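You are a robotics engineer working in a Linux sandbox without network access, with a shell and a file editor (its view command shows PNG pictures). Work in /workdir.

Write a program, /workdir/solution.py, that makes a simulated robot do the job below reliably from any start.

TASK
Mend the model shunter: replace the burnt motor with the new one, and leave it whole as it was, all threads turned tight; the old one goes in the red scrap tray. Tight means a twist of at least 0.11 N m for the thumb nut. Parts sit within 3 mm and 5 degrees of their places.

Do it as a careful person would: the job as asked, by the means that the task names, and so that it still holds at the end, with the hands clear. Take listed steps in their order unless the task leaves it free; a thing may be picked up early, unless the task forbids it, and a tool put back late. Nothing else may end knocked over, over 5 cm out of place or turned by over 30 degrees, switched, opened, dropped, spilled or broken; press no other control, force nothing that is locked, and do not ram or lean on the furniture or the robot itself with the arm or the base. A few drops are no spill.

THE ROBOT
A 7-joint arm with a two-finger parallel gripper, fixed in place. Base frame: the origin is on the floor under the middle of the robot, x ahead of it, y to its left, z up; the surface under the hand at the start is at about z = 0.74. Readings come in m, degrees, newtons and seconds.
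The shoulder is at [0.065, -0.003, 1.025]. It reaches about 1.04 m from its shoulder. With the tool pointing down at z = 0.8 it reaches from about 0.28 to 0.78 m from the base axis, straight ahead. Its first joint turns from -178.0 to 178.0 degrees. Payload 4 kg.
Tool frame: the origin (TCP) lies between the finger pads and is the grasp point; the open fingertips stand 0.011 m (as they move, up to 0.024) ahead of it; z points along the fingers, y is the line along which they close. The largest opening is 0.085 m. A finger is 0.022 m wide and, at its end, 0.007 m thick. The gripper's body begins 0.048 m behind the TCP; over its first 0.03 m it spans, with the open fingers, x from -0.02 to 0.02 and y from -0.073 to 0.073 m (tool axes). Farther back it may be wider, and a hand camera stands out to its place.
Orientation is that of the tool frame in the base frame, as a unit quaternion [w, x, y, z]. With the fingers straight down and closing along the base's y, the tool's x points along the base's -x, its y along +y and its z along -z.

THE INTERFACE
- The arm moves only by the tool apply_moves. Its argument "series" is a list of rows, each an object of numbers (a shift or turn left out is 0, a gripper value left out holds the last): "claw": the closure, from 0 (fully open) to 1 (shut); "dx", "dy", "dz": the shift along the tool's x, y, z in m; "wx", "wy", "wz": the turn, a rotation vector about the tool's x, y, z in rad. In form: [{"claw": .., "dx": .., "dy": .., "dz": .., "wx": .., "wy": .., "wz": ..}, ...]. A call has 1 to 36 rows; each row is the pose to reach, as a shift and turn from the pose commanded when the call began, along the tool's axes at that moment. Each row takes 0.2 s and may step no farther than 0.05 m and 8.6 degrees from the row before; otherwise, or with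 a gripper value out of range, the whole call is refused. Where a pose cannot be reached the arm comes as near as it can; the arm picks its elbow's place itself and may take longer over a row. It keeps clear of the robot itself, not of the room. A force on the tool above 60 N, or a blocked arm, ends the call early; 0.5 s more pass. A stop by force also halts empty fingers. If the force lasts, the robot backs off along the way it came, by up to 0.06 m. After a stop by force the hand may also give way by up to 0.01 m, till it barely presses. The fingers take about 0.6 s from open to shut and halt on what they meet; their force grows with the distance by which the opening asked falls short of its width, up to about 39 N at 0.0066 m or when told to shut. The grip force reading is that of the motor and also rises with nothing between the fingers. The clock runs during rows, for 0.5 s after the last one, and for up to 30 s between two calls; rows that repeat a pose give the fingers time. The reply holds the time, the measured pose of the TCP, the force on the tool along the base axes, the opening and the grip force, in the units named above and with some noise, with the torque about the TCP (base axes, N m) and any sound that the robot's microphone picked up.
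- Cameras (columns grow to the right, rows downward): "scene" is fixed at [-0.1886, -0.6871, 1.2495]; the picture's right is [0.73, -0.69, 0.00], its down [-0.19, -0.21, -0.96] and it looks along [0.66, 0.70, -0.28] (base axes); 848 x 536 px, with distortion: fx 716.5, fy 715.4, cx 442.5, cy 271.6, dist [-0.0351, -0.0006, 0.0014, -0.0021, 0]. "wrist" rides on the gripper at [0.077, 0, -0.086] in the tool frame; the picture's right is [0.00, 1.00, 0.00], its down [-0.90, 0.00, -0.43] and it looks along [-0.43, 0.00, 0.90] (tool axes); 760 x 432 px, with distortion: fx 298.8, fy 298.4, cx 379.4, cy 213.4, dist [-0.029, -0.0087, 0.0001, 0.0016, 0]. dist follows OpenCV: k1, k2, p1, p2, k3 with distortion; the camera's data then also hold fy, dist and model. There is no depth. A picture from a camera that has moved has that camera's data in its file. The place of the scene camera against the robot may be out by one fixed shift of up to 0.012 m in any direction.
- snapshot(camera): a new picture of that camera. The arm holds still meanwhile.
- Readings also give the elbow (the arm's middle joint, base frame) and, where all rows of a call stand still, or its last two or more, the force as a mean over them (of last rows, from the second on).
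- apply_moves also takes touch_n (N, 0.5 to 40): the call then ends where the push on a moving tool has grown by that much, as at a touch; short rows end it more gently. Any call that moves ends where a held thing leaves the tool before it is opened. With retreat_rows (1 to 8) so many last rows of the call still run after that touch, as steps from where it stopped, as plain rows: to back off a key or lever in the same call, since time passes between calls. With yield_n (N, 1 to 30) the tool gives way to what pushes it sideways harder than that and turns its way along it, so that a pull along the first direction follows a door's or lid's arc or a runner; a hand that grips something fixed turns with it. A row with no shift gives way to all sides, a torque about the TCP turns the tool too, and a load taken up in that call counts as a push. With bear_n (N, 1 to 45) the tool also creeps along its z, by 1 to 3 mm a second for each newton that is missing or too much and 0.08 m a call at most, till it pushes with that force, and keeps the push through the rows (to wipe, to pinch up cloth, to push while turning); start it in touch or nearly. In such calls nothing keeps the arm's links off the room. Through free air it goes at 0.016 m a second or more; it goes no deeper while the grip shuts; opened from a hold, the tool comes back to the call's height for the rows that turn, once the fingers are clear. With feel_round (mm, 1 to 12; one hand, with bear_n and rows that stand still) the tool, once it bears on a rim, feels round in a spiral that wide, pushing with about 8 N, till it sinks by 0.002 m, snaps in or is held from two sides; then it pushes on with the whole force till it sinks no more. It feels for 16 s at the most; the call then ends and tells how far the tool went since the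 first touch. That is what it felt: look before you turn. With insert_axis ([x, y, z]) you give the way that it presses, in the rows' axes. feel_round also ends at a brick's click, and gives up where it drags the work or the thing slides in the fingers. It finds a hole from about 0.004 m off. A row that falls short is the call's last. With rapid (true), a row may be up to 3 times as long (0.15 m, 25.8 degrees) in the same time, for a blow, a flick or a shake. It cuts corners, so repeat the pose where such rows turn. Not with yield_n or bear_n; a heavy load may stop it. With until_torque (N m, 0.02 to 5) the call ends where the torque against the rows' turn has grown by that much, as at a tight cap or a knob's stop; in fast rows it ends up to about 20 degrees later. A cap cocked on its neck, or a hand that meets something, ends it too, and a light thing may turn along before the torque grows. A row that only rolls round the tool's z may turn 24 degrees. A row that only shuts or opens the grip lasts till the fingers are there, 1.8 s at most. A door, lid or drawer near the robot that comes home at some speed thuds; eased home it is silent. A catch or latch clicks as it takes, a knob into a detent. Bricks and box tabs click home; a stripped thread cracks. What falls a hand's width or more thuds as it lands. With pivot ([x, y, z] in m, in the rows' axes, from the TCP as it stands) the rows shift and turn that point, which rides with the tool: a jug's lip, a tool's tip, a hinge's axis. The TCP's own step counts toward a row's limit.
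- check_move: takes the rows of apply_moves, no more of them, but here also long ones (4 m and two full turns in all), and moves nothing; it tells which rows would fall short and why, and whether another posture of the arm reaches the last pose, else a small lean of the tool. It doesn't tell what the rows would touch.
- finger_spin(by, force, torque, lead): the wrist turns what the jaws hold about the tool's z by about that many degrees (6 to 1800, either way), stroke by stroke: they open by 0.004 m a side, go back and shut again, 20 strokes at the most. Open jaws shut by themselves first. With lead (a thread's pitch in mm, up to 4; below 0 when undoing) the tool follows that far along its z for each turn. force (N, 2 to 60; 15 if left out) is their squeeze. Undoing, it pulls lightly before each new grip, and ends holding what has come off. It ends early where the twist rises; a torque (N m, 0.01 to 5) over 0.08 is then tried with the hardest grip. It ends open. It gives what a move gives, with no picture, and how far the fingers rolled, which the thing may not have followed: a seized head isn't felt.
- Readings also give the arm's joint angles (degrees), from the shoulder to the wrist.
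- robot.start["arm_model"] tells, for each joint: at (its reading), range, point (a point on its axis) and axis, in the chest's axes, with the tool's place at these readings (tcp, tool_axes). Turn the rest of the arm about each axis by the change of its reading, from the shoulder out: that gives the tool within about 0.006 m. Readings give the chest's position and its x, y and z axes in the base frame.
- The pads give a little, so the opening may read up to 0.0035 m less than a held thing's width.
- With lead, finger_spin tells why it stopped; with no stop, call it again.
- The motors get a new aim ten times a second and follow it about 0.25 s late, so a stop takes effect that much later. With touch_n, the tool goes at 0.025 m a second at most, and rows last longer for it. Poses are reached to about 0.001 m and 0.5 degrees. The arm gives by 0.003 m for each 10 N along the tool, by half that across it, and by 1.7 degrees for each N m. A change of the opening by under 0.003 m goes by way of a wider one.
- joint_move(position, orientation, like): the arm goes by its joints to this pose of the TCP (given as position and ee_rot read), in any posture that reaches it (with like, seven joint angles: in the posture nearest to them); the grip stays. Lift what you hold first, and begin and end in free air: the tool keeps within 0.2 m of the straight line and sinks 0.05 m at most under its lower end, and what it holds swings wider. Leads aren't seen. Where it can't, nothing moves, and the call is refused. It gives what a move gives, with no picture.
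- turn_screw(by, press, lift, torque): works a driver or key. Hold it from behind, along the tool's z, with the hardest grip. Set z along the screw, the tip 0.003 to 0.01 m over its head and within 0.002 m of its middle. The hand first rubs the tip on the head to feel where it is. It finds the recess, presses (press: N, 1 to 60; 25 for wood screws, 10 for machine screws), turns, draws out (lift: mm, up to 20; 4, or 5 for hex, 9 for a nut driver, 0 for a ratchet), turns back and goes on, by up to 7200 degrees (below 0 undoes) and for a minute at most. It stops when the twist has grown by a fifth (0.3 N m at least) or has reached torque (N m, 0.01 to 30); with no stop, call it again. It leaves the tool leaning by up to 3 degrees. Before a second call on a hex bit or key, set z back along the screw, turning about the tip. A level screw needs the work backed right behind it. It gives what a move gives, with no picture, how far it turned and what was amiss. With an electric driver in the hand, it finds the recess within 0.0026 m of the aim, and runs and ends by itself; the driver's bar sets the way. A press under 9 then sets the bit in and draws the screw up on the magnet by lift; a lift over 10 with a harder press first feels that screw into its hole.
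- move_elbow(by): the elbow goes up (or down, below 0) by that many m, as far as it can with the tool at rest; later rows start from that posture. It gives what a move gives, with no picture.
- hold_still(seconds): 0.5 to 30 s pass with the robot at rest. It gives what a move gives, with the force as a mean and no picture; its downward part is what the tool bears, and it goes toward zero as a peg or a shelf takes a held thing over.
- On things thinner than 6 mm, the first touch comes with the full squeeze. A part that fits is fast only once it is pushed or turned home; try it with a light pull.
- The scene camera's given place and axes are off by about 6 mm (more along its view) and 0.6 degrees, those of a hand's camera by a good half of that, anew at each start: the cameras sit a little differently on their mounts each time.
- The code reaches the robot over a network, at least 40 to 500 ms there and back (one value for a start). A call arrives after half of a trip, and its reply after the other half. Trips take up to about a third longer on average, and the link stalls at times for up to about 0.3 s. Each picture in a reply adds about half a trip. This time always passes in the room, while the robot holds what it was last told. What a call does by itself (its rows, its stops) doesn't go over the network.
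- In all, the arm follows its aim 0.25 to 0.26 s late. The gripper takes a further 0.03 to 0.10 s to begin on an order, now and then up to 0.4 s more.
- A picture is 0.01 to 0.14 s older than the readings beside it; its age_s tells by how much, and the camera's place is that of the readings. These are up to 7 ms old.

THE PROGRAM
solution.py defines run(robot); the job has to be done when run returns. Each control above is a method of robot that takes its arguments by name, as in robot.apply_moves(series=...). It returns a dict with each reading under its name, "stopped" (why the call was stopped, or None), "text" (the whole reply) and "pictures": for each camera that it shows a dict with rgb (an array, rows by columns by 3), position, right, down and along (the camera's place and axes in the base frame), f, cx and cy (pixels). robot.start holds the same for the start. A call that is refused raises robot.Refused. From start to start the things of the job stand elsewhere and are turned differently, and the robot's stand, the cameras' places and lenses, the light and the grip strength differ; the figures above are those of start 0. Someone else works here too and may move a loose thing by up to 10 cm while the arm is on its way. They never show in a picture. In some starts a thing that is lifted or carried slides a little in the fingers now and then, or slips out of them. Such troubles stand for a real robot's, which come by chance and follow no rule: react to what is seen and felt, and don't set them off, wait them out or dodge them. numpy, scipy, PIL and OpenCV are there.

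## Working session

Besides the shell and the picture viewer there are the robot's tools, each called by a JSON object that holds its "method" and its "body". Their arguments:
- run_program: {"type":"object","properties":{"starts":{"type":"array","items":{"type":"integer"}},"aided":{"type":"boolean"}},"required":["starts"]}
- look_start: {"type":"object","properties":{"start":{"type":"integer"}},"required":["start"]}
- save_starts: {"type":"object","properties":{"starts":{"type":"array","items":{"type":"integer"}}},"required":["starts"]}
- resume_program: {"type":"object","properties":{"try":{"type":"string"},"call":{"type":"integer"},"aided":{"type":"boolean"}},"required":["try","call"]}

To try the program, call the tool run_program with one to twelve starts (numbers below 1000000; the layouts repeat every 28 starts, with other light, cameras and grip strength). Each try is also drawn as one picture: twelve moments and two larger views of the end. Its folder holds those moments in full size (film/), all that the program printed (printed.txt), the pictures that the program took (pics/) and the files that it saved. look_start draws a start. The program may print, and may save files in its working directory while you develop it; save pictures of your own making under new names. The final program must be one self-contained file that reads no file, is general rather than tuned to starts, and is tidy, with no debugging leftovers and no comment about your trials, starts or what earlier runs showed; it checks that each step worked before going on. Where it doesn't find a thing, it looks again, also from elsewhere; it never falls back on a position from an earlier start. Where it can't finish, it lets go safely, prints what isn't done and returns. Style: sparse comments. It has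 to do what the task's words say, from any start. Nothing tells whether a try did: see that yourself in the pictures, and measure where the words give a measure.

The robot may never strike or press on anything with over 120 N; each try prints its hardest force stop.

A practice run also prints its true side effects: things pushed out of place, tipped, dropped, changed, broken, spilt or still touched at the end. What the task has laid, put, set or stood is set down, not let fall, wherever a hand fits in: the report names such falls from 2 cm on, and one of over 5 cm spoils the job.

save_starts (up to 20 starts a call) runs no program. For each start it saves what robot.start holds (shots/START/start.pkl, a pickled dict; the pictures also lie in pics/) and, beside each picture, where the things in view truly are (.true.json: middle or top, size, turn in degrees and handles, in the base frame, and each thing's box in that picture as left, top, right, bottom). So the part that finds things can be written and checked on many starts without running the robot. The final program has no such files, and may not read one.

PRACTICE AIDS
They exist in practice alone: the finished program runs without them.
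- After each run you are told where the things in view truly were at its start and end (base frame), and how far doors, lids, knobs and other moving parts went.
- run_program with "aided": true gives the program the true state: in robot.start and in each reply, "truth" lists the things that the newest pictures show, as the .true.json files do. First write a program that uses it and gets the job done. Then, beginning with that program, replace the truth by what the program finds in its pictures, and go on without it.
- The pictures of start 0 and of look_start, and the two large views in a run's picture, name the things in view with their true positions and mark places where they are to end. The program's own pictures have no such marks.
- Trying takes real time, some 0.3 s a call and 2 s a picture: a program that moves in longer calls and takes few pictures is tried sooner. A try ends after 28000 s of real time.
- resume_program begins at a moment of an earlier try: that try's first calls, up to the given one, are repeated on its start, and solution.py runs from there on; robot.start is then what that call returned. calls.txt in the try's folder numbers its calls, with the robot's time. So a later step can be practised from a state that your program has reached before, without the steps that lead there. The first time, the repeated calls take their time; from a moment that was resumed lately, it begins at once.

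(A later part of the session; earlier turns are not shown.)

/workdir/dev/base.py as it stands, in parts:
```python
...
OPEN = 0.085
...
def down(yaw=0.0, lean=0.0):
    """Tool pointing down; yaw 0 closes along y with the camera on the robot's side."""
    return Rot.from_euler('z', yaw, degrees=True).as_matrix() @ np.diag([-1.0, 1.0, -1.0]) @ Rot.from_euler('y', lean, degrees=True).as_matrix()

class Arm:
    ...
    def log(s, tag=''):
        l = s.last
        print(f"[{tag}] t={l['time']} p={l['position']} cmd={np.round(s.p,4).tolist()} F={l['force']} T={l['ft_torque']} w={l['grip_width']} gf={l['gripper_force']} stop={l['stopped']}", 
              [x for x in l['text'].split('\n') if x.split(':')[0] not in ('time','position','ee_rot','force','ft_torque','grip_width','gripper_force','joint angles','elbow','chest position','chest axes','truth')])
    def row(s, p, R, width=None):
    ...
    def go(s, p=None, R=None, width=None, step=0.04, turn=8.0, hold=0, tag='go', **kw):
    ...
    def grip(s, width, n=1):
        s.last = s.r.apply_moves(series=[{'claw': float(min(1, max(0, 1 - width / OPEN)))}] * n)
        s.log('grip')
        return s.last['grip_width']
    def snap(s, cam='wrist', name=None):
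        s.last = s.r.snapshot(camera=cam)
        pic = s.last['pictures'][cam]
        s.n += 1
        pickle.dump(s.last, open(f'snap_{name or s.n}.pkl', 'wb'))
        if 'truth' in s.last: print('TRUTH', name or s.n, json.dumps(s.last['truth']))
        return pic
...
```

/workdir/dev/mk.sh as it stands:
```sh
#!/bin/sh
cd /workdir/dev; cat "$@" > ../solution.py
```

{"method": "run_program", "body": {"starts": [1], "aided": true}}

```text
start 1: the program ran to its end; ended at 16 s after 17 calls; force stops 0; side effects: none; picture: runs/003_start1/film.png
truly, at the start (base frame, m): new motor middle [0.626, -0.016, 0.75], turned 22.0 degrees; long bonnet middle [0.655, 0.151, 0.824], turned -90.0 degrees; shunter cab middle [0.655, 0.241, 0.829], turned -90.0 degrees; red scrap tray top [0.706, 0.439, 0.744], turned -122.0 degrees; shunter chassis middle [0.655, 0.18, 0.798], turned -90.0 degrees; service cradle middle [0.655, 0.18, 0.762], turned -90.0 degrees
truly, at the end (base frame, m): new motor middle [0.626, -0.016, 0.75], turned 22.0 degrees; long bonnet middle [0.655, 0.151, 0.824], turned -90.0 degrees; shunter cab middle [0.655, 0.241, 0.829], turned -90.0 degrees; red scrap tray top [0.706, 0.439, 0.744], turned -122.0 degrees; shunter chassis middle [0.655, 0.18, 0.798], turned -90.0 degrees; service cradle middle [0.655, 0.18, 0.762], turned -90.0 degrees; shunter leaflet middle [0.913, 0.314, 0.873], turned -90.0 degrees; scrap tray middle [0.706, 0.439, 0.752], turned -122.0 degrees; spares board middle [0.746, -0.088, 0.743], turned -88.0 degrees
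": [0.655, 0.18, 0.798], "size": [0.221, 0.056, 0.08], "yaw": -90.0, "tilt": 0, "foot_top_z": [0.758, 0.838]}, {"name": "service cradle", "centre": [0.655, 0.18, 0.762], "size": [0.28, 0.11, 0.044], "yaw": -90.0, "tilt": 0, "foot_top_z": [0.74, 0.784]}, {"name": "spares board", "centre": [0.746, -0.088, 0.743], "size": [0.11, 0.11, 0.006], "yaw": -88.0, "tilt": 0, "foot_top_z": [0.74, 0.746]}, {"name": "shunter leaflet", "centre": [0.913, 0.314, 0.873], "size": [0.42, 0.193, 0.265], "yaw": -90.0, "tilt": 0, "foot_top_z": [0.74, 1.005]}, {"name": "scrap tray", "centre": [0.706, 0.439, 0.752], "size": [0.13, 0.1, 0.025], "yaw": -122.0, "tilt": 0, "foot_top_z": [0.74, 0.765]}]
[go] t=12.0 p=[0.5998, 0.1799, 0.9992] cmd=[0.6, 0.18, 1.0] F=[0.1, 0.4, 0.6] T=[0.05, 0.02, -0.03] w=0.0851 gf=0.0 stop=None ["joints allow a turn about the tool's z of: [350.0, -40.0]"]
[go] t=13.8 p=[0.5701, 0.1798, 0.8304] cmd=[0.57, 0.18, 0.83] F=[0.5, 0.6, -0.1] T=[-0.01, -0.01, -0.02] w=0.0851 gf=0.1 stop=None ["joints allow a turn about the tool's z of: [360.0, -90.0]"]
TRUTH side [{"name": "new motor", "centre": [0.626, -0.016, 0.75], "size": [0.062, 0.02, 0.02], "yaw": 22.0, "tilt": 0, "foot_top_z": [0.74, 0.76]}, {"name": "long bonnet", "centre": [0.655, 0.151, 0.824], "size": [0.13, 0.04, 0.064], "yaw": -90.0, "tilt": 0, "foot_top_z": [0.792, 0.855]}, {"name": "shunter cab", "centre": [0.655, 0.241, 0.829], "size": [0.068, 0.056, 0.074], "yaw": -90.0, "tilt": 0, "foot_top_z": [0.792, 0.867]}, {"name": "red scrap tray", "top": [0.706, 0.439, 0.744], "size": [0.12, 0.09], "yaw": -122.0}, {"name": "shunter chassis", "centre": [0.655, 0.18, 0.798], "size": [0.221, 0.056, 0.08], "yaw": -90.0, "tilt": 0, "foot_top_z": [0.758, 0.838]}, {"name": "service cradle", "centre": [0.655, 0.18, 0.762], "size":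 [0.28, 0.11, 0.044], "yaw": -90.0, "tilt": 0, "foot_top_z": [0.74, 0.784]}, {"name": "scrap tray", "centre": [0.706, 0.439, 0.752], "size": [0.13, 0.1, 0.025], "yaw": -122.0, "tilt": 0, "foot_top_z": [0.74, 0.765]}, {"name": "spares board", "centre": [0.746, -0.088, 0.743], "size": [0.11, 0.11, 0.006], "yaw": -88.0, "tilt": 0, "foot_top_z": [0.74, 0.746]}, {"name": "shunter leaflet", "centre": [0.913, 0.314, 0.873], "size": [0.42, 0.193, 0.265], "yaw": -90.0, "tilt": 0, "foot_top_z": [0.74, 1.005]}]
[go] t=15.7 p=[0.6007, 0.1793, 0.9991] cmd=[0.6, 0.18, 1.0] F=[0.5, -1.3, 0.2] T=[0.08, -0.02, 0.0] w=0.0851 gf=0.0 stop=None ["joints allow a turn about the tool's z of: [350.0, -40.0]"]
```

```bash
cd /workdir/runs/003_start1; ls . pics film; grep -v TRUTH printed.txt | cut -c1-330; cat calls.txt | cut -c1-200
```

```text
.:
calls.txt
film
film.png
pics
printed.txt
snap_sheet0.pkl
snap_sheet1.pkl
snap_sheet2.pkl
snap_sheet3.pkl
snap_side.pkl
snap_top.pkl
snap_top2.pkl
solution.py

film:
00_0s.png
01_0s.png
02_6s.png
03_6s.png
04_6s.png
05_6s.png
06_12s.png
07_12s.png
08_12s.png
09_12s.png
10_16s.png
11_16s.png

pics:
000_scene.json
000_scene.png
000_wrist.json
000_wrist.png
003_wrist.json
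003_wrist.png
005_wrist.json
005_wrist.png
008_wrist.json
008_wrist.png
010_wrist.json
010_wrist.png
012_wrist.json
012_wrist.png
014_wrist.json
014_wrist.png
018_wrist.json
018_wrist.png
dict_keys(['stopped', 'text', 'time', 'position', 'ee_rot', 'force', 'ft_torque', 'grip_width', 'gripper_force', 'joint angles', 'elbow', 'chest position', 'chest axes', 'truth', 'pictures', 'arm_model'])
[{'name': 'new motor', 'centre': [0.626, -0.016, 0.75], 'size': [0.062, 0.02, 0.02], 'yaw': 22.0, 'tilt': 0, 'foot_top_z': [0.74, 0.76]}, {'name': 'long bonnet', 'centre': [0.655, 0.151, 0.824], 'size': [0.13, 0.04, 0.064], 'yaw': -90.0, 'tilt': 0, 'foot_top_z': [0.792, 0.855]}, {'name': 'shunter cab', 'centre': [0.655, 0.241, 0
[go] t=1.2 p=[0.5003, 0.1799, 1.0589] cmd=[0.5, 0.18, 1.06] F=[0.5, 0.3, -0.2] T=[0.0, 0.02, 0.03] w=0.0851 gf=0.2 stop=None ["joints allow a turn about the tool's z of: [340.0, -60.0]"]
time: 1.2
position: [0.5003, 0.1799, 1.0589]
ee_rot: [-0.001, 0.0, 1.0, -0.001]
force: [0.5, 0.3, -0.2]
ft_torque: [0.0, 0.02, 0.03]
grip_width: 0.0851
gripper_force: 0.2
joint angles: [-9.6, 33.4, -58.0, 73.6, 27.8, 87.6, 135.1]
elbow: [0.2834, -0.0453, 1.3781]
joints allow a turn about the tool's z of: [340.0, -60.0]
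chest position: [0.0001, 0.0, 1.0249]
chest axes: [[1.0, 0.0001, 0.0], [-0.0001, 1.0, 0.0], [0.0, 0.0, 1.0]] dict_keys(['stopped', 'text', 'time', 'position', 'ee_rot', 'force', 'ft_torque', 'grip_width', 'gripper_force', 'joint angles', 'elbow', "joints allow a turn about the tool's z of", 'chest position', 'chest axes', 'truth', 'pictures']) dict_keys([])
[go] t=2.3 p=[0.5993, 0.1798, 1.0503] cmd=[0.6, 0.18, 1.05] F=[0.3, 0.5, -0.6] T=[0.02, -0.03, 0.0] w=0.0851 gf=0.2 stop=None ["joints allow a turn about the tool's z of: [350.0, -40.0]"]
[go] t=3.8 p=[0.6545, 0.1499, 0.9294] cmd=[0.655, 0.15, 0.93] F=[0.3, -0.5, 0.2] T=[-0.06, 0.02, -0.05] w=0.0851 gf=0.0 stop=None ["joints allow a turn about the tool's z of: [360.0, -30.0]"]
[go] t=5.5 p=[0.7349, 0.2695, 0.9698] cmd=[0.735, 0.27, 0.97] F=[0.3, -0.5, -0.3] T=[0.03, 0.01, 0.0] w=0.0851 gf=0.1 stop=None ["joints allow a turn about the tool's z of: [360.0, -60.0]"]
[go] t=7.1 p=[0.7335, 0.1191, 0.97] cmd=[0.735, 0.12, 0.97] F=[-1.4, 0.2, 0.6] T=[0.04, 0.03, 0.01] w=0.0851 gf=0.0 stop=None ["joints allow a turn about the tool's z of: [360.0, -50.0]"]
[go] t=8.6 p=[0.7339, 0.27, 0.9305] cmd=[0.735, 0.27, 0.93] F=[-0.1, 0.7, 0.5] T=[0.0, 0.01, 0.02] w=0.0851 gf=0.1 stop=None ["joints allow a turn about the tool's z of: [360.0, -60.0]"]
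[go] t=10.2 p=[0.7345, 0.1194, 0.9302] cmd=[0.735, 0.12, 0.93] F=[-0.4, -0.5, -0.1] T=[-0.04, 0.02, -0.02] w=0.0851 gf=0.0 stop=None ["joints allow a turn about the tool's z of: [360.0, -60.0]"]
[go] t=12.0 p=[0.5998, 0.1799, 0.9992] cmd=[0.6, 0.18, 1.0] F=[0.1, 0.4, 0.6] T=[0.05, 0.02, -0.03] w=0.0851 gf=0.0 stop=None ["joints allow a turn about the tool's z of: [350.0, -40.0]"]
[go] t=13.8 p=[0.5701, 0.1798, 0.8304] cmd=[0.57, 0.18, 0.83] F=[0.5, 0.6, -0.1] T=[-0.01, -0.01, -0.02] w=0.0851 gf=0.1 stop=None ["joints allow a turn about the tool's z of: [360.0, -90.0]"]
[go] t=15.7 p=[0.6007, 0.1793, 0.9991] cmd=[0.6, 0.18, 1.0] F=[0.5, -1.3, 0.2] T=[0.08, -0.02, 0.0] w=0.0851 gf=0.0 stop=None ["joints allow a turn about the tool's z of: [350.0, -40.0]"]
1 1.2 s apply_moves
2 2.3 s apply_moves
3 2.4 s snapshot
4 3.8 s apply_moves
5 3.9 s snapshot
6 5.5 s apply_moves
7 5.6 s snapshot
8 7.1 s apply_moves
9 7.2 s snapshot
10 8.6 s apply_moves
11 8.7 s snapshot
12 10.2 s apply_moves
13 10.3 s snapshot
14 12.0 s apply_moves
15 13.8 s apply_moves
16 13.8 s snapshot
17 15.7 s apply_moves
```

```bash
cd /workdir/dev; cat > tile.py <<'EOF'
import sys, pickle, numpy as np, cv2
# tile.py out cols scale [rot] files...  (file:x0,y0,x1,y1 crops)
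out, cols, sc = sys.argv[1], int(sys.argv[2]), float(sys.argv[3])
fs = sys.argv[4:]; rot = False
if fs[0] == 'rot': rot = True; fs = fs[1:]
ims = []
for f in fs:
    crop = None
    if ':' in f: f, c = f.split(':'); crop = list(map(int, c.split(',')))
    if f.endswith('.pkl'):
        d = pickle.load(open(f, 'rb')); im = list(d['pictures'].values())[-1]['rgb'][:, :, ::-1]
    else: im = cv2.imread(f)
    if crop: im = im[crop[1]:crop[3], crop[0]:crop[2]]
    if rot: im = im[::-1, ::-1]
    im = cv2.resize(np.ascontiguousarray(im), None, fx=sc, fy=sc, interpolation=cv2.INTER_CUBIC if sc >= 1 else cv2.INTER_AREA)
    ims.append(im)
h = max(i.shape[0] for i in ims); w = max(i.shape[1] for i in ims)
W = np.zeros((h * ((len(ims) + cols - 1) // cols), w * cols, 3), np.uint8)
for k, im in enumerate(ims): W[(k // cols) * h:(k // cols) * h + im.shape[0], (k % cols) * w:(k % cols) * w + im.shape[1]] = im
cv2.imwrite('/workdir/v/' + out + '.png', W)
EOF
R=../runs/003_start1; python3 tile.py a 2 1 rot $R/snap_top.pkl $R/snap_top2.pkl $R/snap_sheet0.pkl $R/snap_sheet1.pkl $R/snap_sheet2.pkl $R/snap_side.pkl
```

```text
(no output)
```

View /workdir/v/a.png

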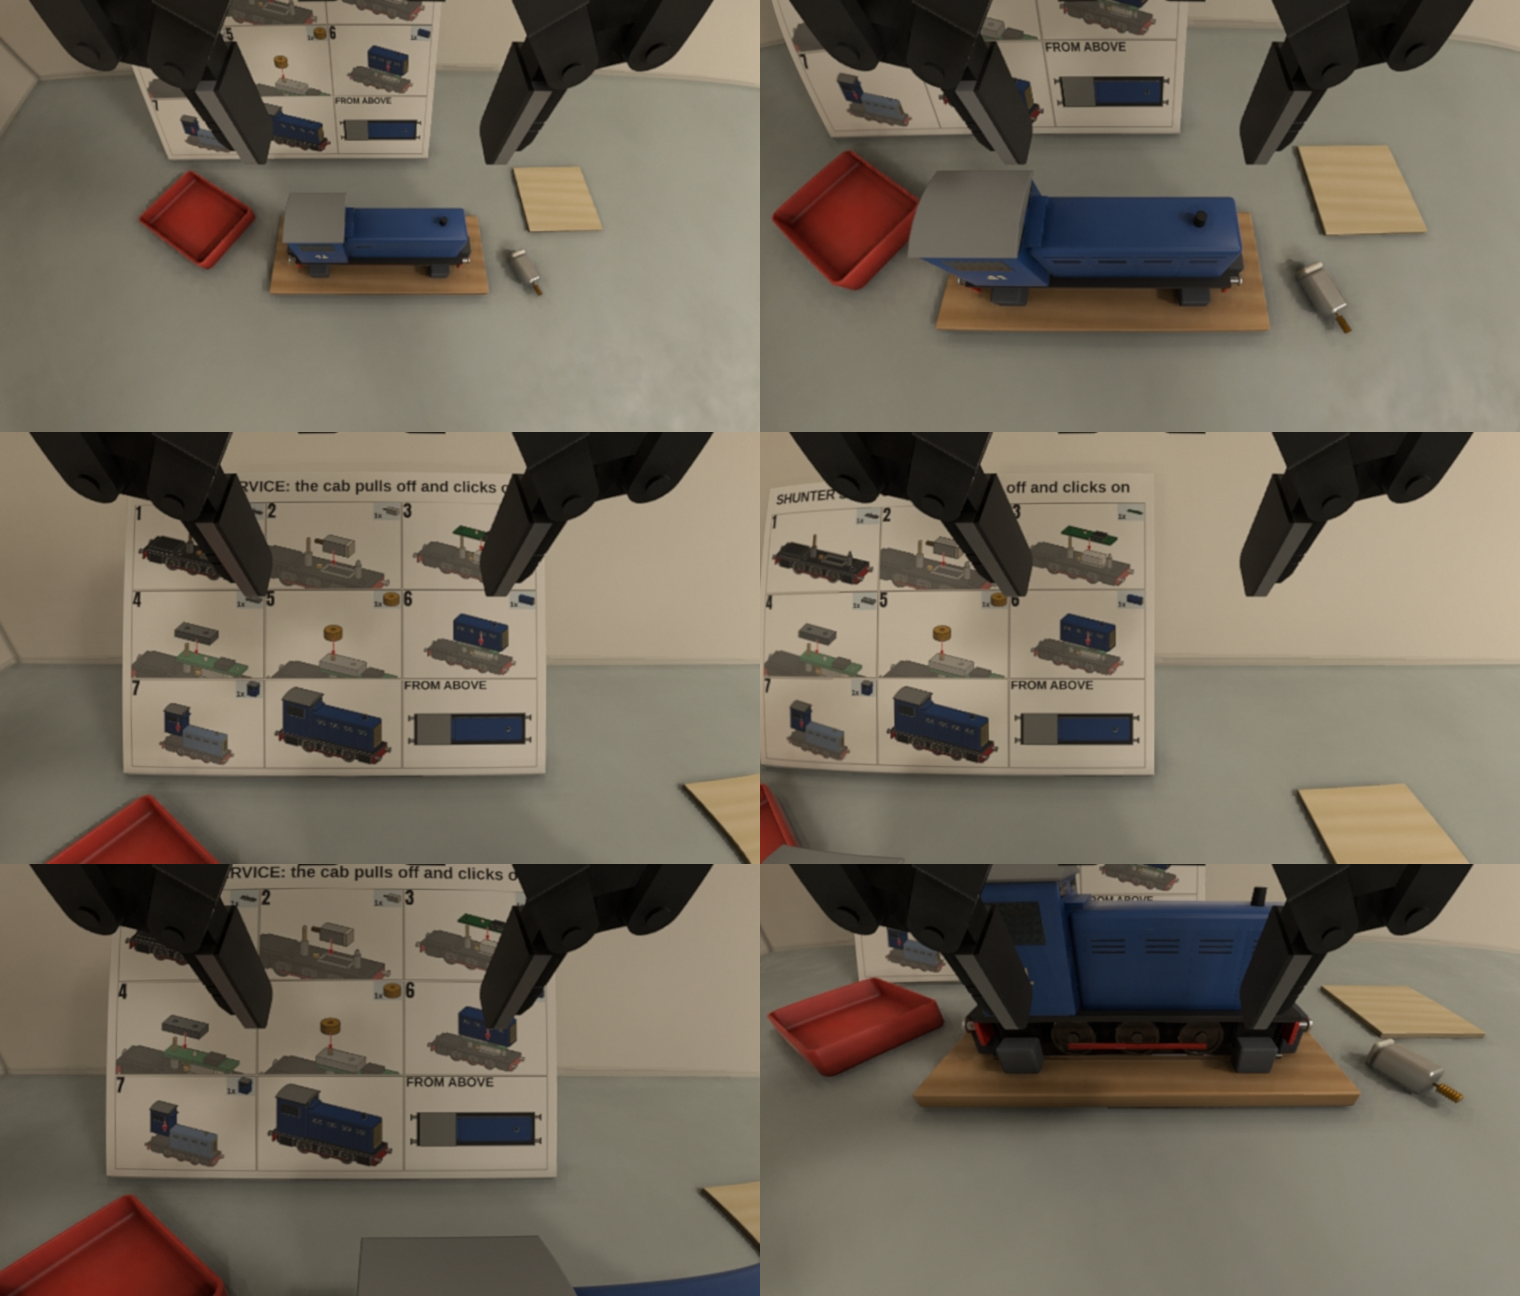

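```bash
cd /workdir/dev; R=../runs/003_start1; python3 tile.py a 1 3.6 rot $R/snap_sheet2.pkl:195,110,655,432; python3 tile.py b 1 4 rot $R/snap_sheet1.pkl:360,180,760,370
```

```text
(no output)
```

View /workdir/v/a.png

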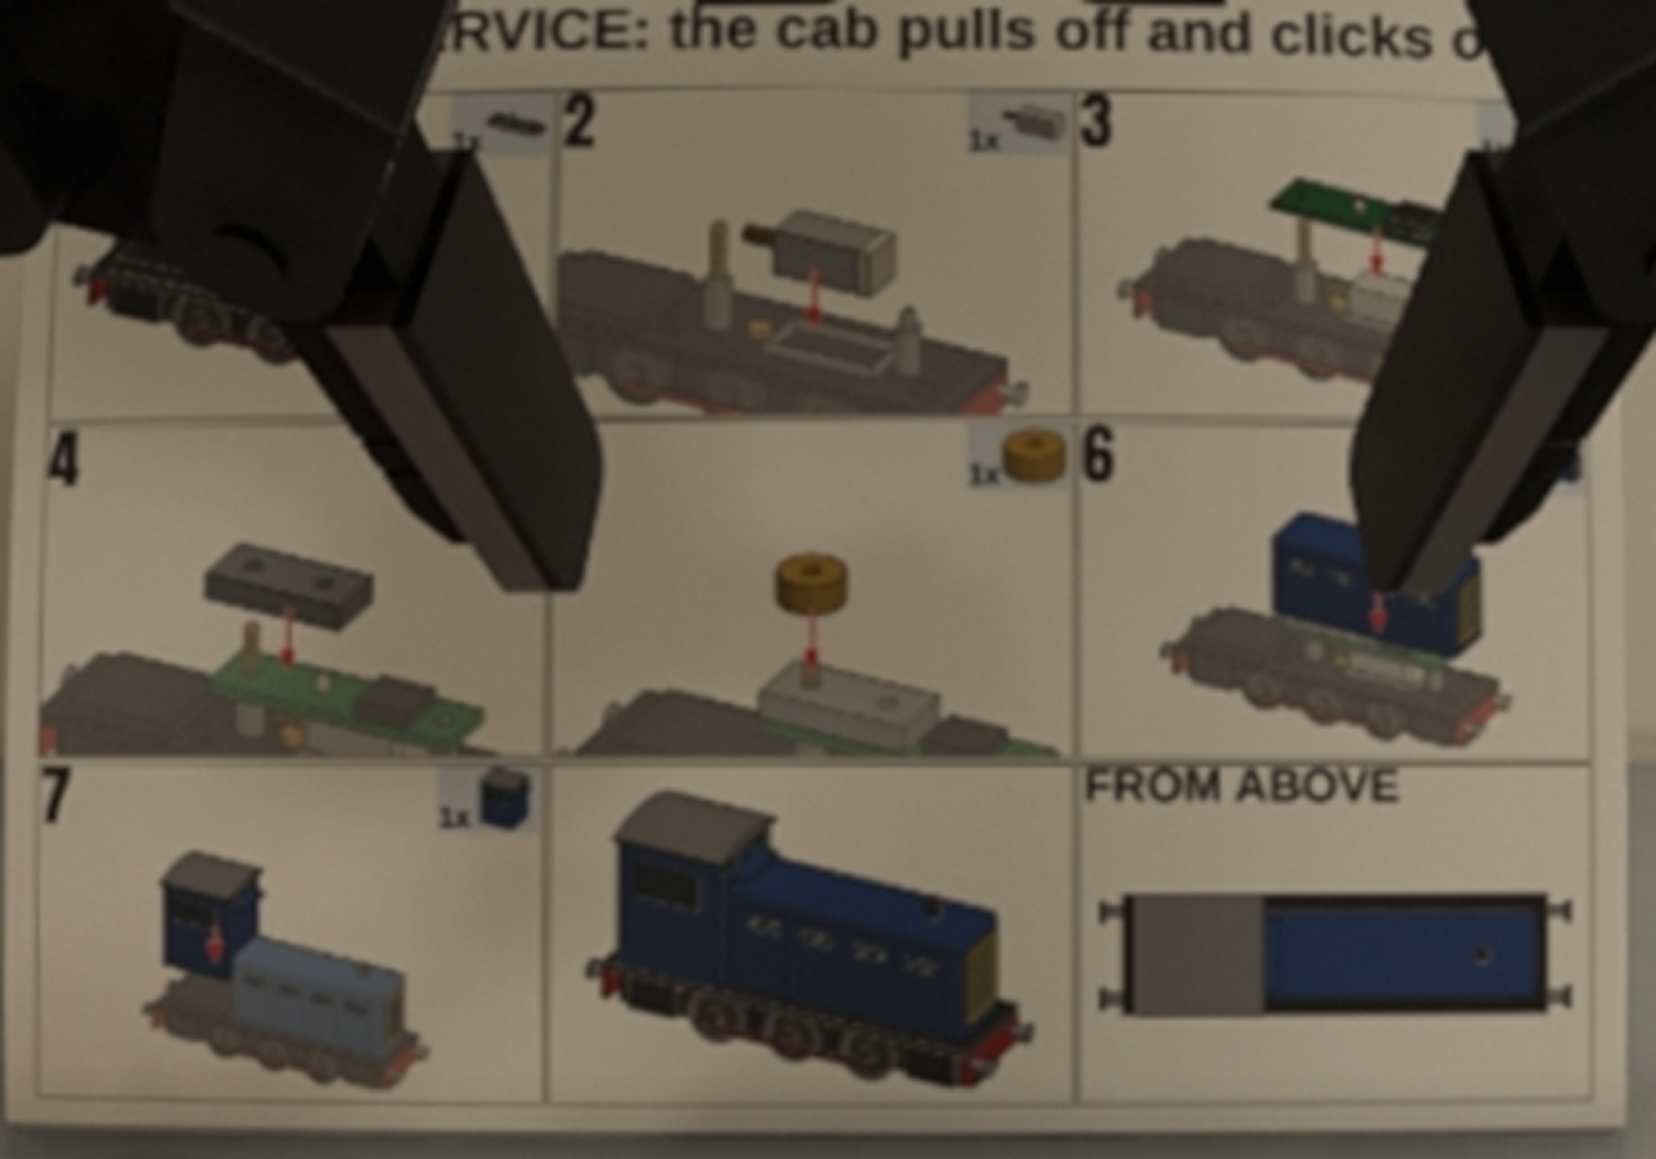

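View /workdir/v/b.png

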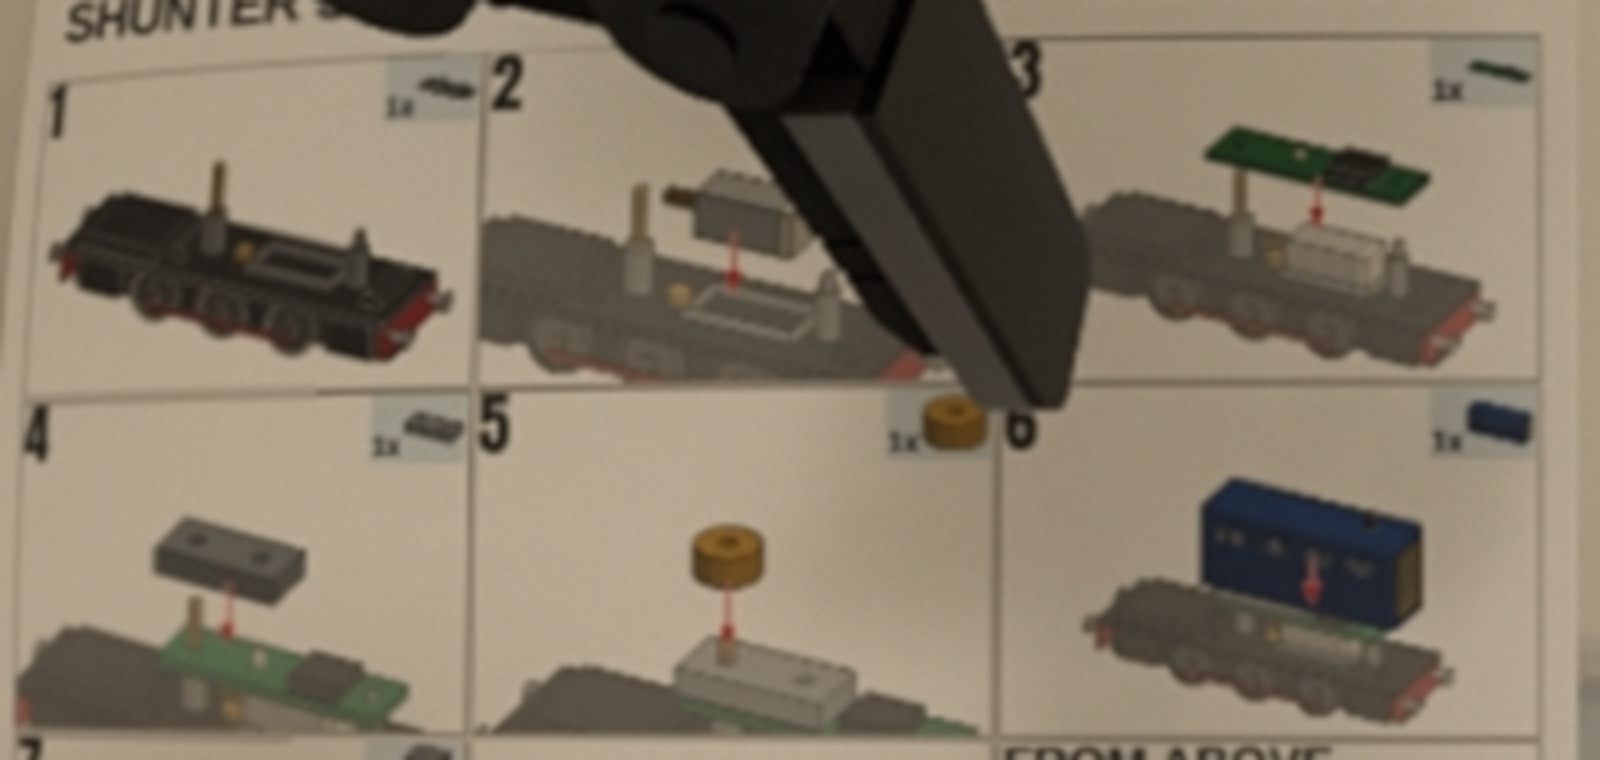

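```bash
cd /workdir/dev; python3 - <<'EOF'
s=open('base.py').read()
s=s.replace("""if x.split(':')[0] not in ('time',""","""if x.split(':')[0] not in ("joints allow a turn about the tool's z of",'time',""")
s=s.replace("""if 'truth' in s.last: print('TRUTH', name or s.n, json.dumps(s.last['truth']))""","""for t in s.last.get('truth', []): print('   TRUTH', name or s.n, t['name'], t.get('centre', t.get('top')), t['size'], t['yaw'], t.get('tilt'), t.get('foot_top_z'), {k:v for k,v in t.items() if k not in ('name','centre','top','size','yaw','tilt','foot_top_z')})""")
s=s.replace("""stop={l['stopped']}",""","""j={l['joint angles']} stop={l['stopped']}",""")
open('base.py','w').write(s)
EOF
cat > e2.py <<'EOF'
def run(robot):
    a = Arm(robot)
    cx, cy = 0.655, 0.18
    D = down(-90)
    a.go([cx, cy+0.066, 0.98], D); a.snap(name='cab0')
    a.go([cx, cy+0.066, 0.835]); a.snap(name='cab1')
    a.grip(0); a.snap(name='cab2')
    for i in range(6):
        a.go(a.p+[0,0,0.002], hold=2, tag='pull')
    a.snap(name='cab3')
    a.go(a.p+[0,0,0.09], step=0.02); a.snap(name='cab4')
    a.go([0.50, cy+0.15, a.p[2]])
    a.go([0.50, cy+0.15, 0.80]); 
    a.go([0.50, cy+0.15, 0.775], touch_n=3, step=0.003); a.snap(name='cab5')
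    a.grip(OPEN)
    a.go(a.p+[0,0,0.15]); a.snap(name='cab6')
    a.go([cx, cy-0.029, 0.94]); a.snap(name='bon0')
    a.go([cx, cy-0.029, 0.835]); a.snap(name='bon1')
    a.grip(0); a.snap(name='bon2')
    for i in range(3):
        a.go(a.p+[0,0,0.002], hold=2, tag='pull')
    a.go(a.p+[0,0,0.08], step=0.02); a.snap(name='bon4')
    a.go([0.50, cy-0.0, a.p[2]])
    a.go([0.50, cy-0.0, 0.80]); 
    a.go([0.50, cy-0.0, 0.775], touch_n=3, step=0.003); a.snap(name='bon5')
    a.grip(OPEN)
    a.go(a.p+[0,0,0.15]); a.snap(name='bon6')
    a.go([cx, cy, 0.94]); a.snap(name='in0')
    a.go([cx, cy, 0.87]); a.snap(name='in1')
    a.go([cx, cy, 0.9], down()); a.snap(name='in2')
    a.go([cx-0.02, cy-0.02, 0.87], down(0,-25)); a.snap(name='in3')
    a.go([cx, cy, 0.9], D)
EOF
./mk.sh base.py e2.py
```

```text
(no output)
```

{"method": "run_program", "body": {"starts": [1], "aided": true}}

```text
start 1: the program ran to its end; ended at 53 s after 49 calls; force stops 0; side effects: none; picture: runs/004_start1/film.png
truly, at the start (base frame, m): new motor middle [0.626, -0.016, 0.75], turned 22.0 degrees; long bonnet middle [0.655, 0.151, 0.824], turned -90.0 degrees; shunter cab middle [0.655, 0.241, 0.829], turned -90.0 degrees; red scrap tray top [0.706, 0.439, 0.744], turned -122.0 degrees; shunter chassis middle [0.655, 0.18, 0.798], turned -90.0 degrees; service cradle middle [0.655, 0.18, 0.762], turned -90.0 degrees
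truly, at the end (base frame, m): new motor middle [0.626, -0.016, 0.75], turned 22.0 degrees; circuit board middle [0.655, 0.155, 0.818], turned -90.0 degrees; ballast weight middle [0.655, 0.18, 0.823], turned -90.0 degrees; long bonnet middle [0.5, 0.181, 0.772], turned -90.0 degrees; thumb nut middle [0.655, 0.196, 0.834], turned -90.0 degrees; shunter cab middle [0.5, 0.325, 0.777], turned -90.0 degrees; burnt motor middle [0.655, 0.153, 0.802], turned -90.0 degrees; shunter chassis middle [0.655, 0.18, 0.798], turned -90.0 degrees; service cradle middle [0.655, 0.18, 0.762], turned -90.0 degrees; shunter leaflet middle [0.913, 0.314, 0.873], turned -90.0 degrees; scrap tray middle [0.706, 0.439, 0.752], turned -122.0 degrees; spares board middle [0.746, -0.088, 0.743], turned -88.0 degrees
0.817, 0.828] {}
   TRUTH in2 long bonnet [0.5, 0.181, 0.772] [0.13, 0.04, 0.064] -90.0 0 [0.74, 0.803] {}
   TRUTH in2 thumb nut [0.655, 0.196, 0.834] [0.026, 0.026, 0.012] -90.0 0 [0.828, 0.84] {}
   TRUTH in2 shunter cab [0.5, 0.325, 0.777] [0.068, 0.056, 0.074] -90.0 0 [0.74, 0.814] {}
   TRUTH in2 burnt motor [0.655, 0.153, 0.802] [0.062, 0.02, 0.02] -90.0 0 [0.792, 0.812] {}
   TRUTH in2 red scrap tray [0.706, 0.439, 0.744] [0.12, 0.09] -122.0 None None {}
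   TRUTH in2 shunter chassis [0.655, 0.18, 0.798] [0.221, 0.056, 0.08] -90.0 0 [0.758, 0.838] {}
   TRUTH in2 service cradle [0.655, 0.18, 0.762] [0.28, 0.11, 0.044] -90.0 0 [0.74, 0.784] {}
   TRUTH in2 shunter leaflet [0.913, 0.314, 0.873] [0.42, 0.193, 0.265] -90.0 0 [0.74, 1.005] {}
   TRUTH in2 scrap tray [0.706, 0.439, 0.752] [0.13, 0.1, 0.025] -122.0 0 [0.74, 0.765] {}
   TRUTH in2 spares board [0.746, -0.088, 0.743] [0.11, 0.11, 0.006] -88.0 0 [0.74, 0.746] {}
[go] t=49.7 p=[0.6348, 0.1589, 0.8698] cmd=[0.635, 0.16, 0.87] F=[0.5, 0.3, 0.0] T=[0.02, -0.01, -0.01] w=0.0852 gf=0.0 j=[-3.6, 41.4, -36.9, 97.3, 60.3, 37.4, 112.4] stop=None []
   TRUTH in3 new motor [0.626, -0.016, 0.75] [0.062, 0.02, 0.02] 22.0 0 [0.74, 0.76] {}
   TRUTH in3 circuit board [0.655, 0.155, 0.818] [0.107, 0.03, 0.012] -90.0 0 [0.812, 0.824] {}
   TRUTH in3 ballast weight [0.655, 0.18, 0.823] [0.06, 0.028, 0.011] -90.0 0 [0.817, 0.828] {}
   TRUTH in3 long bonnet [0.5, 0.181, 0.772] [0.13, 0.04, 0.064] -90.0 0 [0.74, 0.803] {}
   TRUTH in3 thumb nut [0.655, 0.196, 0.834] [0.026, 0.026, 0.012] -90.0 0 [0.828, 0.84] {}
   TRUTH in3 shunter cab [0.5, 0.325, 0.777] [0.068, 0.056, 0.074] -90.0 0 [0.74, 0.814] {}
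   TRUTH in3 burnt motor [0.655, 0.153, 0.802] [0.062, 0.02, 0.02] -90.0 0 [0.792, 0.812] {}
   TRUTH in3 red scrap tray [0.706, 0.439, 0.744] [0.12, 0.09] -122.0 None None {}
   TRUTH in3 shunter chassis [0.655, 0.18, 0.798] [0.221, 0.056, 0.08] -90.0 0 [0.758, 0.838] {}
   TRUTH in3 service cradle [0.655, 0.18, 0.762] [0.28, 0.11, 0.044] -90.0 0 [0.74, 0.784] {}
   TRUTH in3 spares board [0.746, -0.088, 0.743] [0.11, 0.11, 0.006] -88.0 0 [0.74, 0.746] {}
   TRUTH in3 shunter leaflet [0.913, 0.314, 0.873] [0.42, 0.193, 0.265] -90.0 0 [0.74, 1.005] {}
   TRUTH in3 scrap tray [0.706, 0.439, 0.752] [0.13, 0.1, 0.025] -122.0 0 [0.74, 0.765] {}
[go] t=52.7 p=[0.6547, 0.1794, 0.8989] cmd=[0.655, 0.18, 0.9] F=[0.3, 0.8, 0.7] T=[-0.04, -0.01, 0.05] w=0.0852 gf=0.0 j=[5.6, 52.4, -27.5, 56.4, 22.2, 75.6, 60.6] stop=None []
```

```bash
cd /workdir/dev; R=../runs/004_start1; grep -v TRUTH $R/printed.txt | cut -c1-230 | sed 's/ j=\[[^]]*\]//'; grep TRUTH $R/printed.txt | grep -E "(cab[0-9] shunter cab|bon[0-9] long|cab3 shunter ch)";  python3 tile.py a 2 1 rot $R/snap_{cab0,cab2,cab4,cab6,bon0,bon4}.pkl; python3 tile.py b 2 1 rot $R/snap_{in0,in1,in2,in3}.pkl
```

```text
[go] t=3.0 p=[0.6549, 0.2462, 0.9801] cmd=[0.655, 0.246, 0.98] F=[-0.3, 0.2, 1.1] T=[-0.05, 0.0, 0.01] w=0.0851 gf=0.0 stop=None []
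[go] t=4.5 p=[0.6551, 0.2454, 0.8352] cmd=[0.655, 0.246, 0.835] F=[0.1, 0.0, 0.7] T=[-0.01, 0.02, 0.0] w=0.0851 gf=0.1 stop=None []
[grip] t=6.2 p=[0.6549, 0.2453, 0.8349] cmd=[0.655, 0.246, 0.835] F=[-0.8, 0.7, -1.1] T=[-0.01, 0.04, -0.01] w=0.0552 gf=28.9 stop=None ['mean force: [0.16, 0.19, 0.14]']
[pull] t=7.5 p=[0.6549, 0.2453, 0.8349] cmd=[0.655, 0.246, 0.837] F=[0.8, 1.2, -4.8] T=[0.01, -0.06, 0.02] w=0.0552 gf=28.9 stop=None ['mean force: [0.56, 0.25, -3.66]']
[pull] t=8.7 p=[0.6546, 0.2457, 0.8391] cmd=[0.655, 0.246, 0.839] F=[0.8, 0.3, -0.6] T=[-0.04, -0.02, -0.01] w=0.0552 gf=29.6 stop=None ['mean force: [0.25, 0.02, -0.36]', 'heard: pop'
[pull] t=9.9 p=[0.6547, 0.2452, 0.841] cmd=[0.655, 0.246, 0.841] F=[0.5, 0.4, 0.0] T=[0.02, -0.03, 0.03] w=0.0552 gf=29.6 stop=None ['mean force: [0.02, 0.08, -0.35]']
[pull] t=11.1 p=[0.6548, 0.2455, 0.8426] cmd=[0.655, 0.246, 0.843] F=[-0.7, -0.3, -0.2] T=[0.02, -0.02, -0.01] w=0.0552 gf=29.3 stop=None ['mean force: [-0.04, -0.13, -0.05]']
[pull] t=12.2 p=[0.6548, 0.2452, 0.8445] cmd=[0.655, 0.246, 0.845] F=[0.5, 0.4, -0.1] T=[-0.02, 0.01, 0.0] w=0.0552 gf=29.0 stop=None ['mean force: [0.09, 0.27, -0.28]']
[pull] t=13.4 p=[0.6546, 0.2453, 0.8469] cmd=[0.655, 0.246, 0.847] F=[0.2, 0.0, -0.5] T=[0.01, 0.0, 0.01] w=0.0552 gf=29.2 stop=None ['mean force: [0.53, -0.01, -0.55]']
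[go] t=15.1 p=[0.6548, 0.246, 0.9367] cmd=[0.655, 0.246, 0.937] F=[0.0, -0.6, -0.9] T=[-0.02, -0.01, 0.0] w=0.0552 gf=29.0 stop=None []
[go] t=16.8 p=[0.4993, 0.3287, 0.9365] cmd=[0.5, 0.33, 0.937] F=[0.2, -0.8, -0.2] T=[0.0, 0.02, 0.01] w=0.0549 gf=28.7 stop=None []
[go] t=18.1 p=[0.4989, 0.3298, 0.7987] cmd=[0.5, 0.33, 0.8] F=[-0.4, 0.0, -0.5] T=[-0.04, 0.03, 0.01] w=0.0549 gf=29.0 stop=None []
[go] t=20.4 p=[0.5, 0.3296, 0.783] cmd=[0.5, 0.33, 0.775] F=[0.3, -0.8, -0.9] T=[0.0, 0.02, 0.02] w=0.0549 gf=29.2 stop=stopped in row 8: the force on the tool changed by as much as wa
[grip] t=21.5 p=[0.5, 0.3296, 0.7829] cmd=[0.5, 0.3296, 0.783] F=[-0.3, -0.2, 0.3] T=[0.02, 0.0, 0.0] w=0.0853 gf=0.1 stop=None ['mean force: [-0.14, 0.0, 0.05]']
[go] t=22.9 p=[0.4996, 0.3291, 0.9347] cmd=[0.5, 0.3296, 0.933] F=[-0.6, -0.2, -0.3] T=[-0.03, 0.03, 0.01] w=0.0853 gf=0.0 stop=None []
[go] t=25.6 p=[0.6536, 0.1518, 0.9396] cmd=[0.655, 0.151, 0.94] F=[0.9, 0.0, 0.7] T=[0.0, 0.01, -0.01] w=0.0853 gf=0.0 stop=None []
[go] t=27.6 p=[0.6548, 0.1515, 0.8356] cmd=[0.655, 0.151, 0.835] F=[-1.3, 0.6, 0.8] T=[0.02, 0.0, 0.01] w=0.0853 gf=0.0 stop=None []
[grip] t=29.4 p=[0.6546, 0.1512, 0.8353] cmd=[0.655, 0.151, 0.835] F=[1.1, -0.1, 0.1] T=[-0.01, -0.02, 0.0] w=0.0399 gf=29.4 stop=None ['mean force: [-0.15, -0.01, 0.16]']
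[pull] t=30.7 p=[0.6546, 0.1509, 0.8371] cmd=[0.655, 0.151, 0.837] F=[-0.2, -0.4, -0.8] T=[0.0, 0.02, -0.01] w=0.0399 gf=29.7 stop=None ['mean force: [0.54, -0.15, -0.55]']
[pull] t=31.9 p=[0.6545, 0.151, 0.8389] cmd=[0.655, 0.151, 0.839] F=[-0.4, 0.5, -0.8] T=[0.01, -0.02, 0.01] w=0.0399 gf=29.5 stop=None ['mean force: [-0.18, 0.14, -0.7]']
[pull] t=33.0 p=[0.6545, 0.1508, 0.841] cmd=[0.655, 0.151, 0.841] F=[0.3, 0.6, -1.5] T=[0.0, -0.03, 0.0] w=0.0399 gf=29.7 stop=None ['mean force: [0.1, 0.24, -0.45]']
[go] t=34.4 p=[0.6544, 0.1514, 0.9218] cmd=[0.655, 0.151, 0.921] F=[-0.2, -0.3, 0.7] T=[0.0, 0.0, 0.01] w=0.0399 gf=29.7 stop=None []
[go] t=35.9 p=[0.4994, 0.1797, 0.9214] cmd=[0.5, 0.18, 0.921] F=[0.3, -0.3, -1.2] T=[0.05, 0.02, 0.0] w=0.0399 gf=29.6 stop=None []
[go] t=37.3 p=[0.4997, 0.1807, 0.8007] cmd=[0.5, 0.18, 0.8] F=[0.3, 0.1, -0.7] T=[0.01, -0.05, 0.01] w=0.0399 gf=29.6 stop=None []
[go] t=39.5 p=[0.4999, 0.1807, 0.7833] cmd=[0.5, 0.18, 0.775] F=[-0.3, 0.8, -0.7] T=[0.05, 0.01, 0.02] w=0.0399 gf=29.6 stop=stopped in row 8: the force on the tool changed by as much a
[grip] t=41.0 p=[0.4999, 0.1802, 0.7833] cmd=[0.4999, 0.1807, 0.7833] F=[-0.5, -0.5, 0.5] T=[0.01, 0.0, 0.02] w=0.0852 gf=0.2 stop=None ['mean force: [0.0, 0.05, 0.0]']
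[go] t=42.4 p=[0.4993, 0.1804, 0.9332] cmd=[0.4999, 0.1807, 0.9333] F=[1.0, 0.3, 0.6] T=[0.03, 0.05, 0.0] w=0.0852 gf=0.2 stop=None []
[go] t=43.9 p=[0.6536, 0.1783, 0.9391] cmd=[0.655, 0.18, 0.94] F=[-0.3, -0.2, 0.6] T=[-0.06, -0.01, -0.02] w=0.0852 gf=0.3 stop=None []
[go] t=44.9 p=[0.6543, 0.1783, 0.8694] cmd=[0.655, 0.18, 0.87] F=[0.2, -0.3, 0.9] T=[0.02, 0.0, 0.02] w=0.0852 gf=0.2 stop=None []
[go] t=48.2 p=[0.6547, 0.1793, 0.9] cmd=[0.655, 0.18, 0.9] F=[0.5, -0.1, -0.6] T=[0.0, -0.02, -0.01] w=0.0852 gf=0.1 stop=None []
[go] t=49.7 p=[0.6348, 0.1589, 0.8698] cmd=[0.635, 0.16, 0.87] F=[0.5, 0.3, 0.0] T=[0.02, -0.01, -0.01] w=0.0852 gf=0.0 stop=None []
[go] t=52.7 p=[0.6547, 0.1794, 0.8989] cmd=[0.655, 0.18, 0.9] F=[0.3, 0.8, 0.7] T=[-0.04, -0.01, 0.05] w=0.0852 gf=0.0 stop=None []
   TRUTH cab0 shunter cab [0.655, 0.241, 0.829] [0.068, 0.056, 0.074] -90.0 0 [0.792, 0.867] {}
   TRUTH cab1 shunter cab [0.655, 0.241, 0.829] [0.068, 0.056, 0.074] -90.0 0 [0.792, 0.867] {}
   TRUTH cab2 shunter cab [0.655, 0.241, 0.829] [0.068, 0.056, 0.074] -90.0 0 [0.792, 0.867] {}
   TRUTH cab3 shunter cab [0.655, 0.241, 0.841] [0.068, 0.056, 0.074] -90.0 0 [0.804, 0.878] {}
   TRUTH cab3 shunter chassis [0.655, 0.18, 0.798] [0.221, 0.056, 0.08] -90.0 0 [0.758, 0.838] {}
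   TRUTH cab4 shunter cab [0.655, 0.241, 0.931] [0.068, 0.056, 0.074] -90.0 0 [0.894, 0.968] {}
   TRUTH cab5 shunter cab [0.5, 0.325, 0.777] [0.068, 0.056, 0.074] -90.0 0 [0.74, 0.814] {}
   TRUTH cab6 shunter cab [0.5, 0.325, 0.777] [0.068, 0.056, 0.074] -90.0 0 [0.74, 0.814] {}
   TRUTH bon0 long bonnet [0.655, 0.151, 0.824] [0.13, 0.04, 0.064] -90.0 0 [0.792, 0.855] {}
   TRUTH bon1 long bonnet [0.655, 0.151, 0.824] [0.13, 0.04, 0.064] -90.0 0 [0.792, 0.855] {}
   TRUTH bon2 long bonnet [0.655, 0.152, 0.824] [0.13, 0.04, 0.064] -90.0 0 [0.792, 0.855] {}
   TRUTH bon4 long bonnet [0.654, 0.152, 0.91] [0.13, 0.04, 0.064] -90.0 0 [0.879, 0.942] {}
   TRUTH bon5 long bonnet [0.5, 0.181, 0.772] [0.13, 0.04, 0.064] -90.0 0 [0.74, 0.804] {}
   TRUTH bon6 long bonnet [0.5, 0.181, 0.772] [0.13, 0.04, 0.064] -90.0 0 [0.74, 0.803] {}
```

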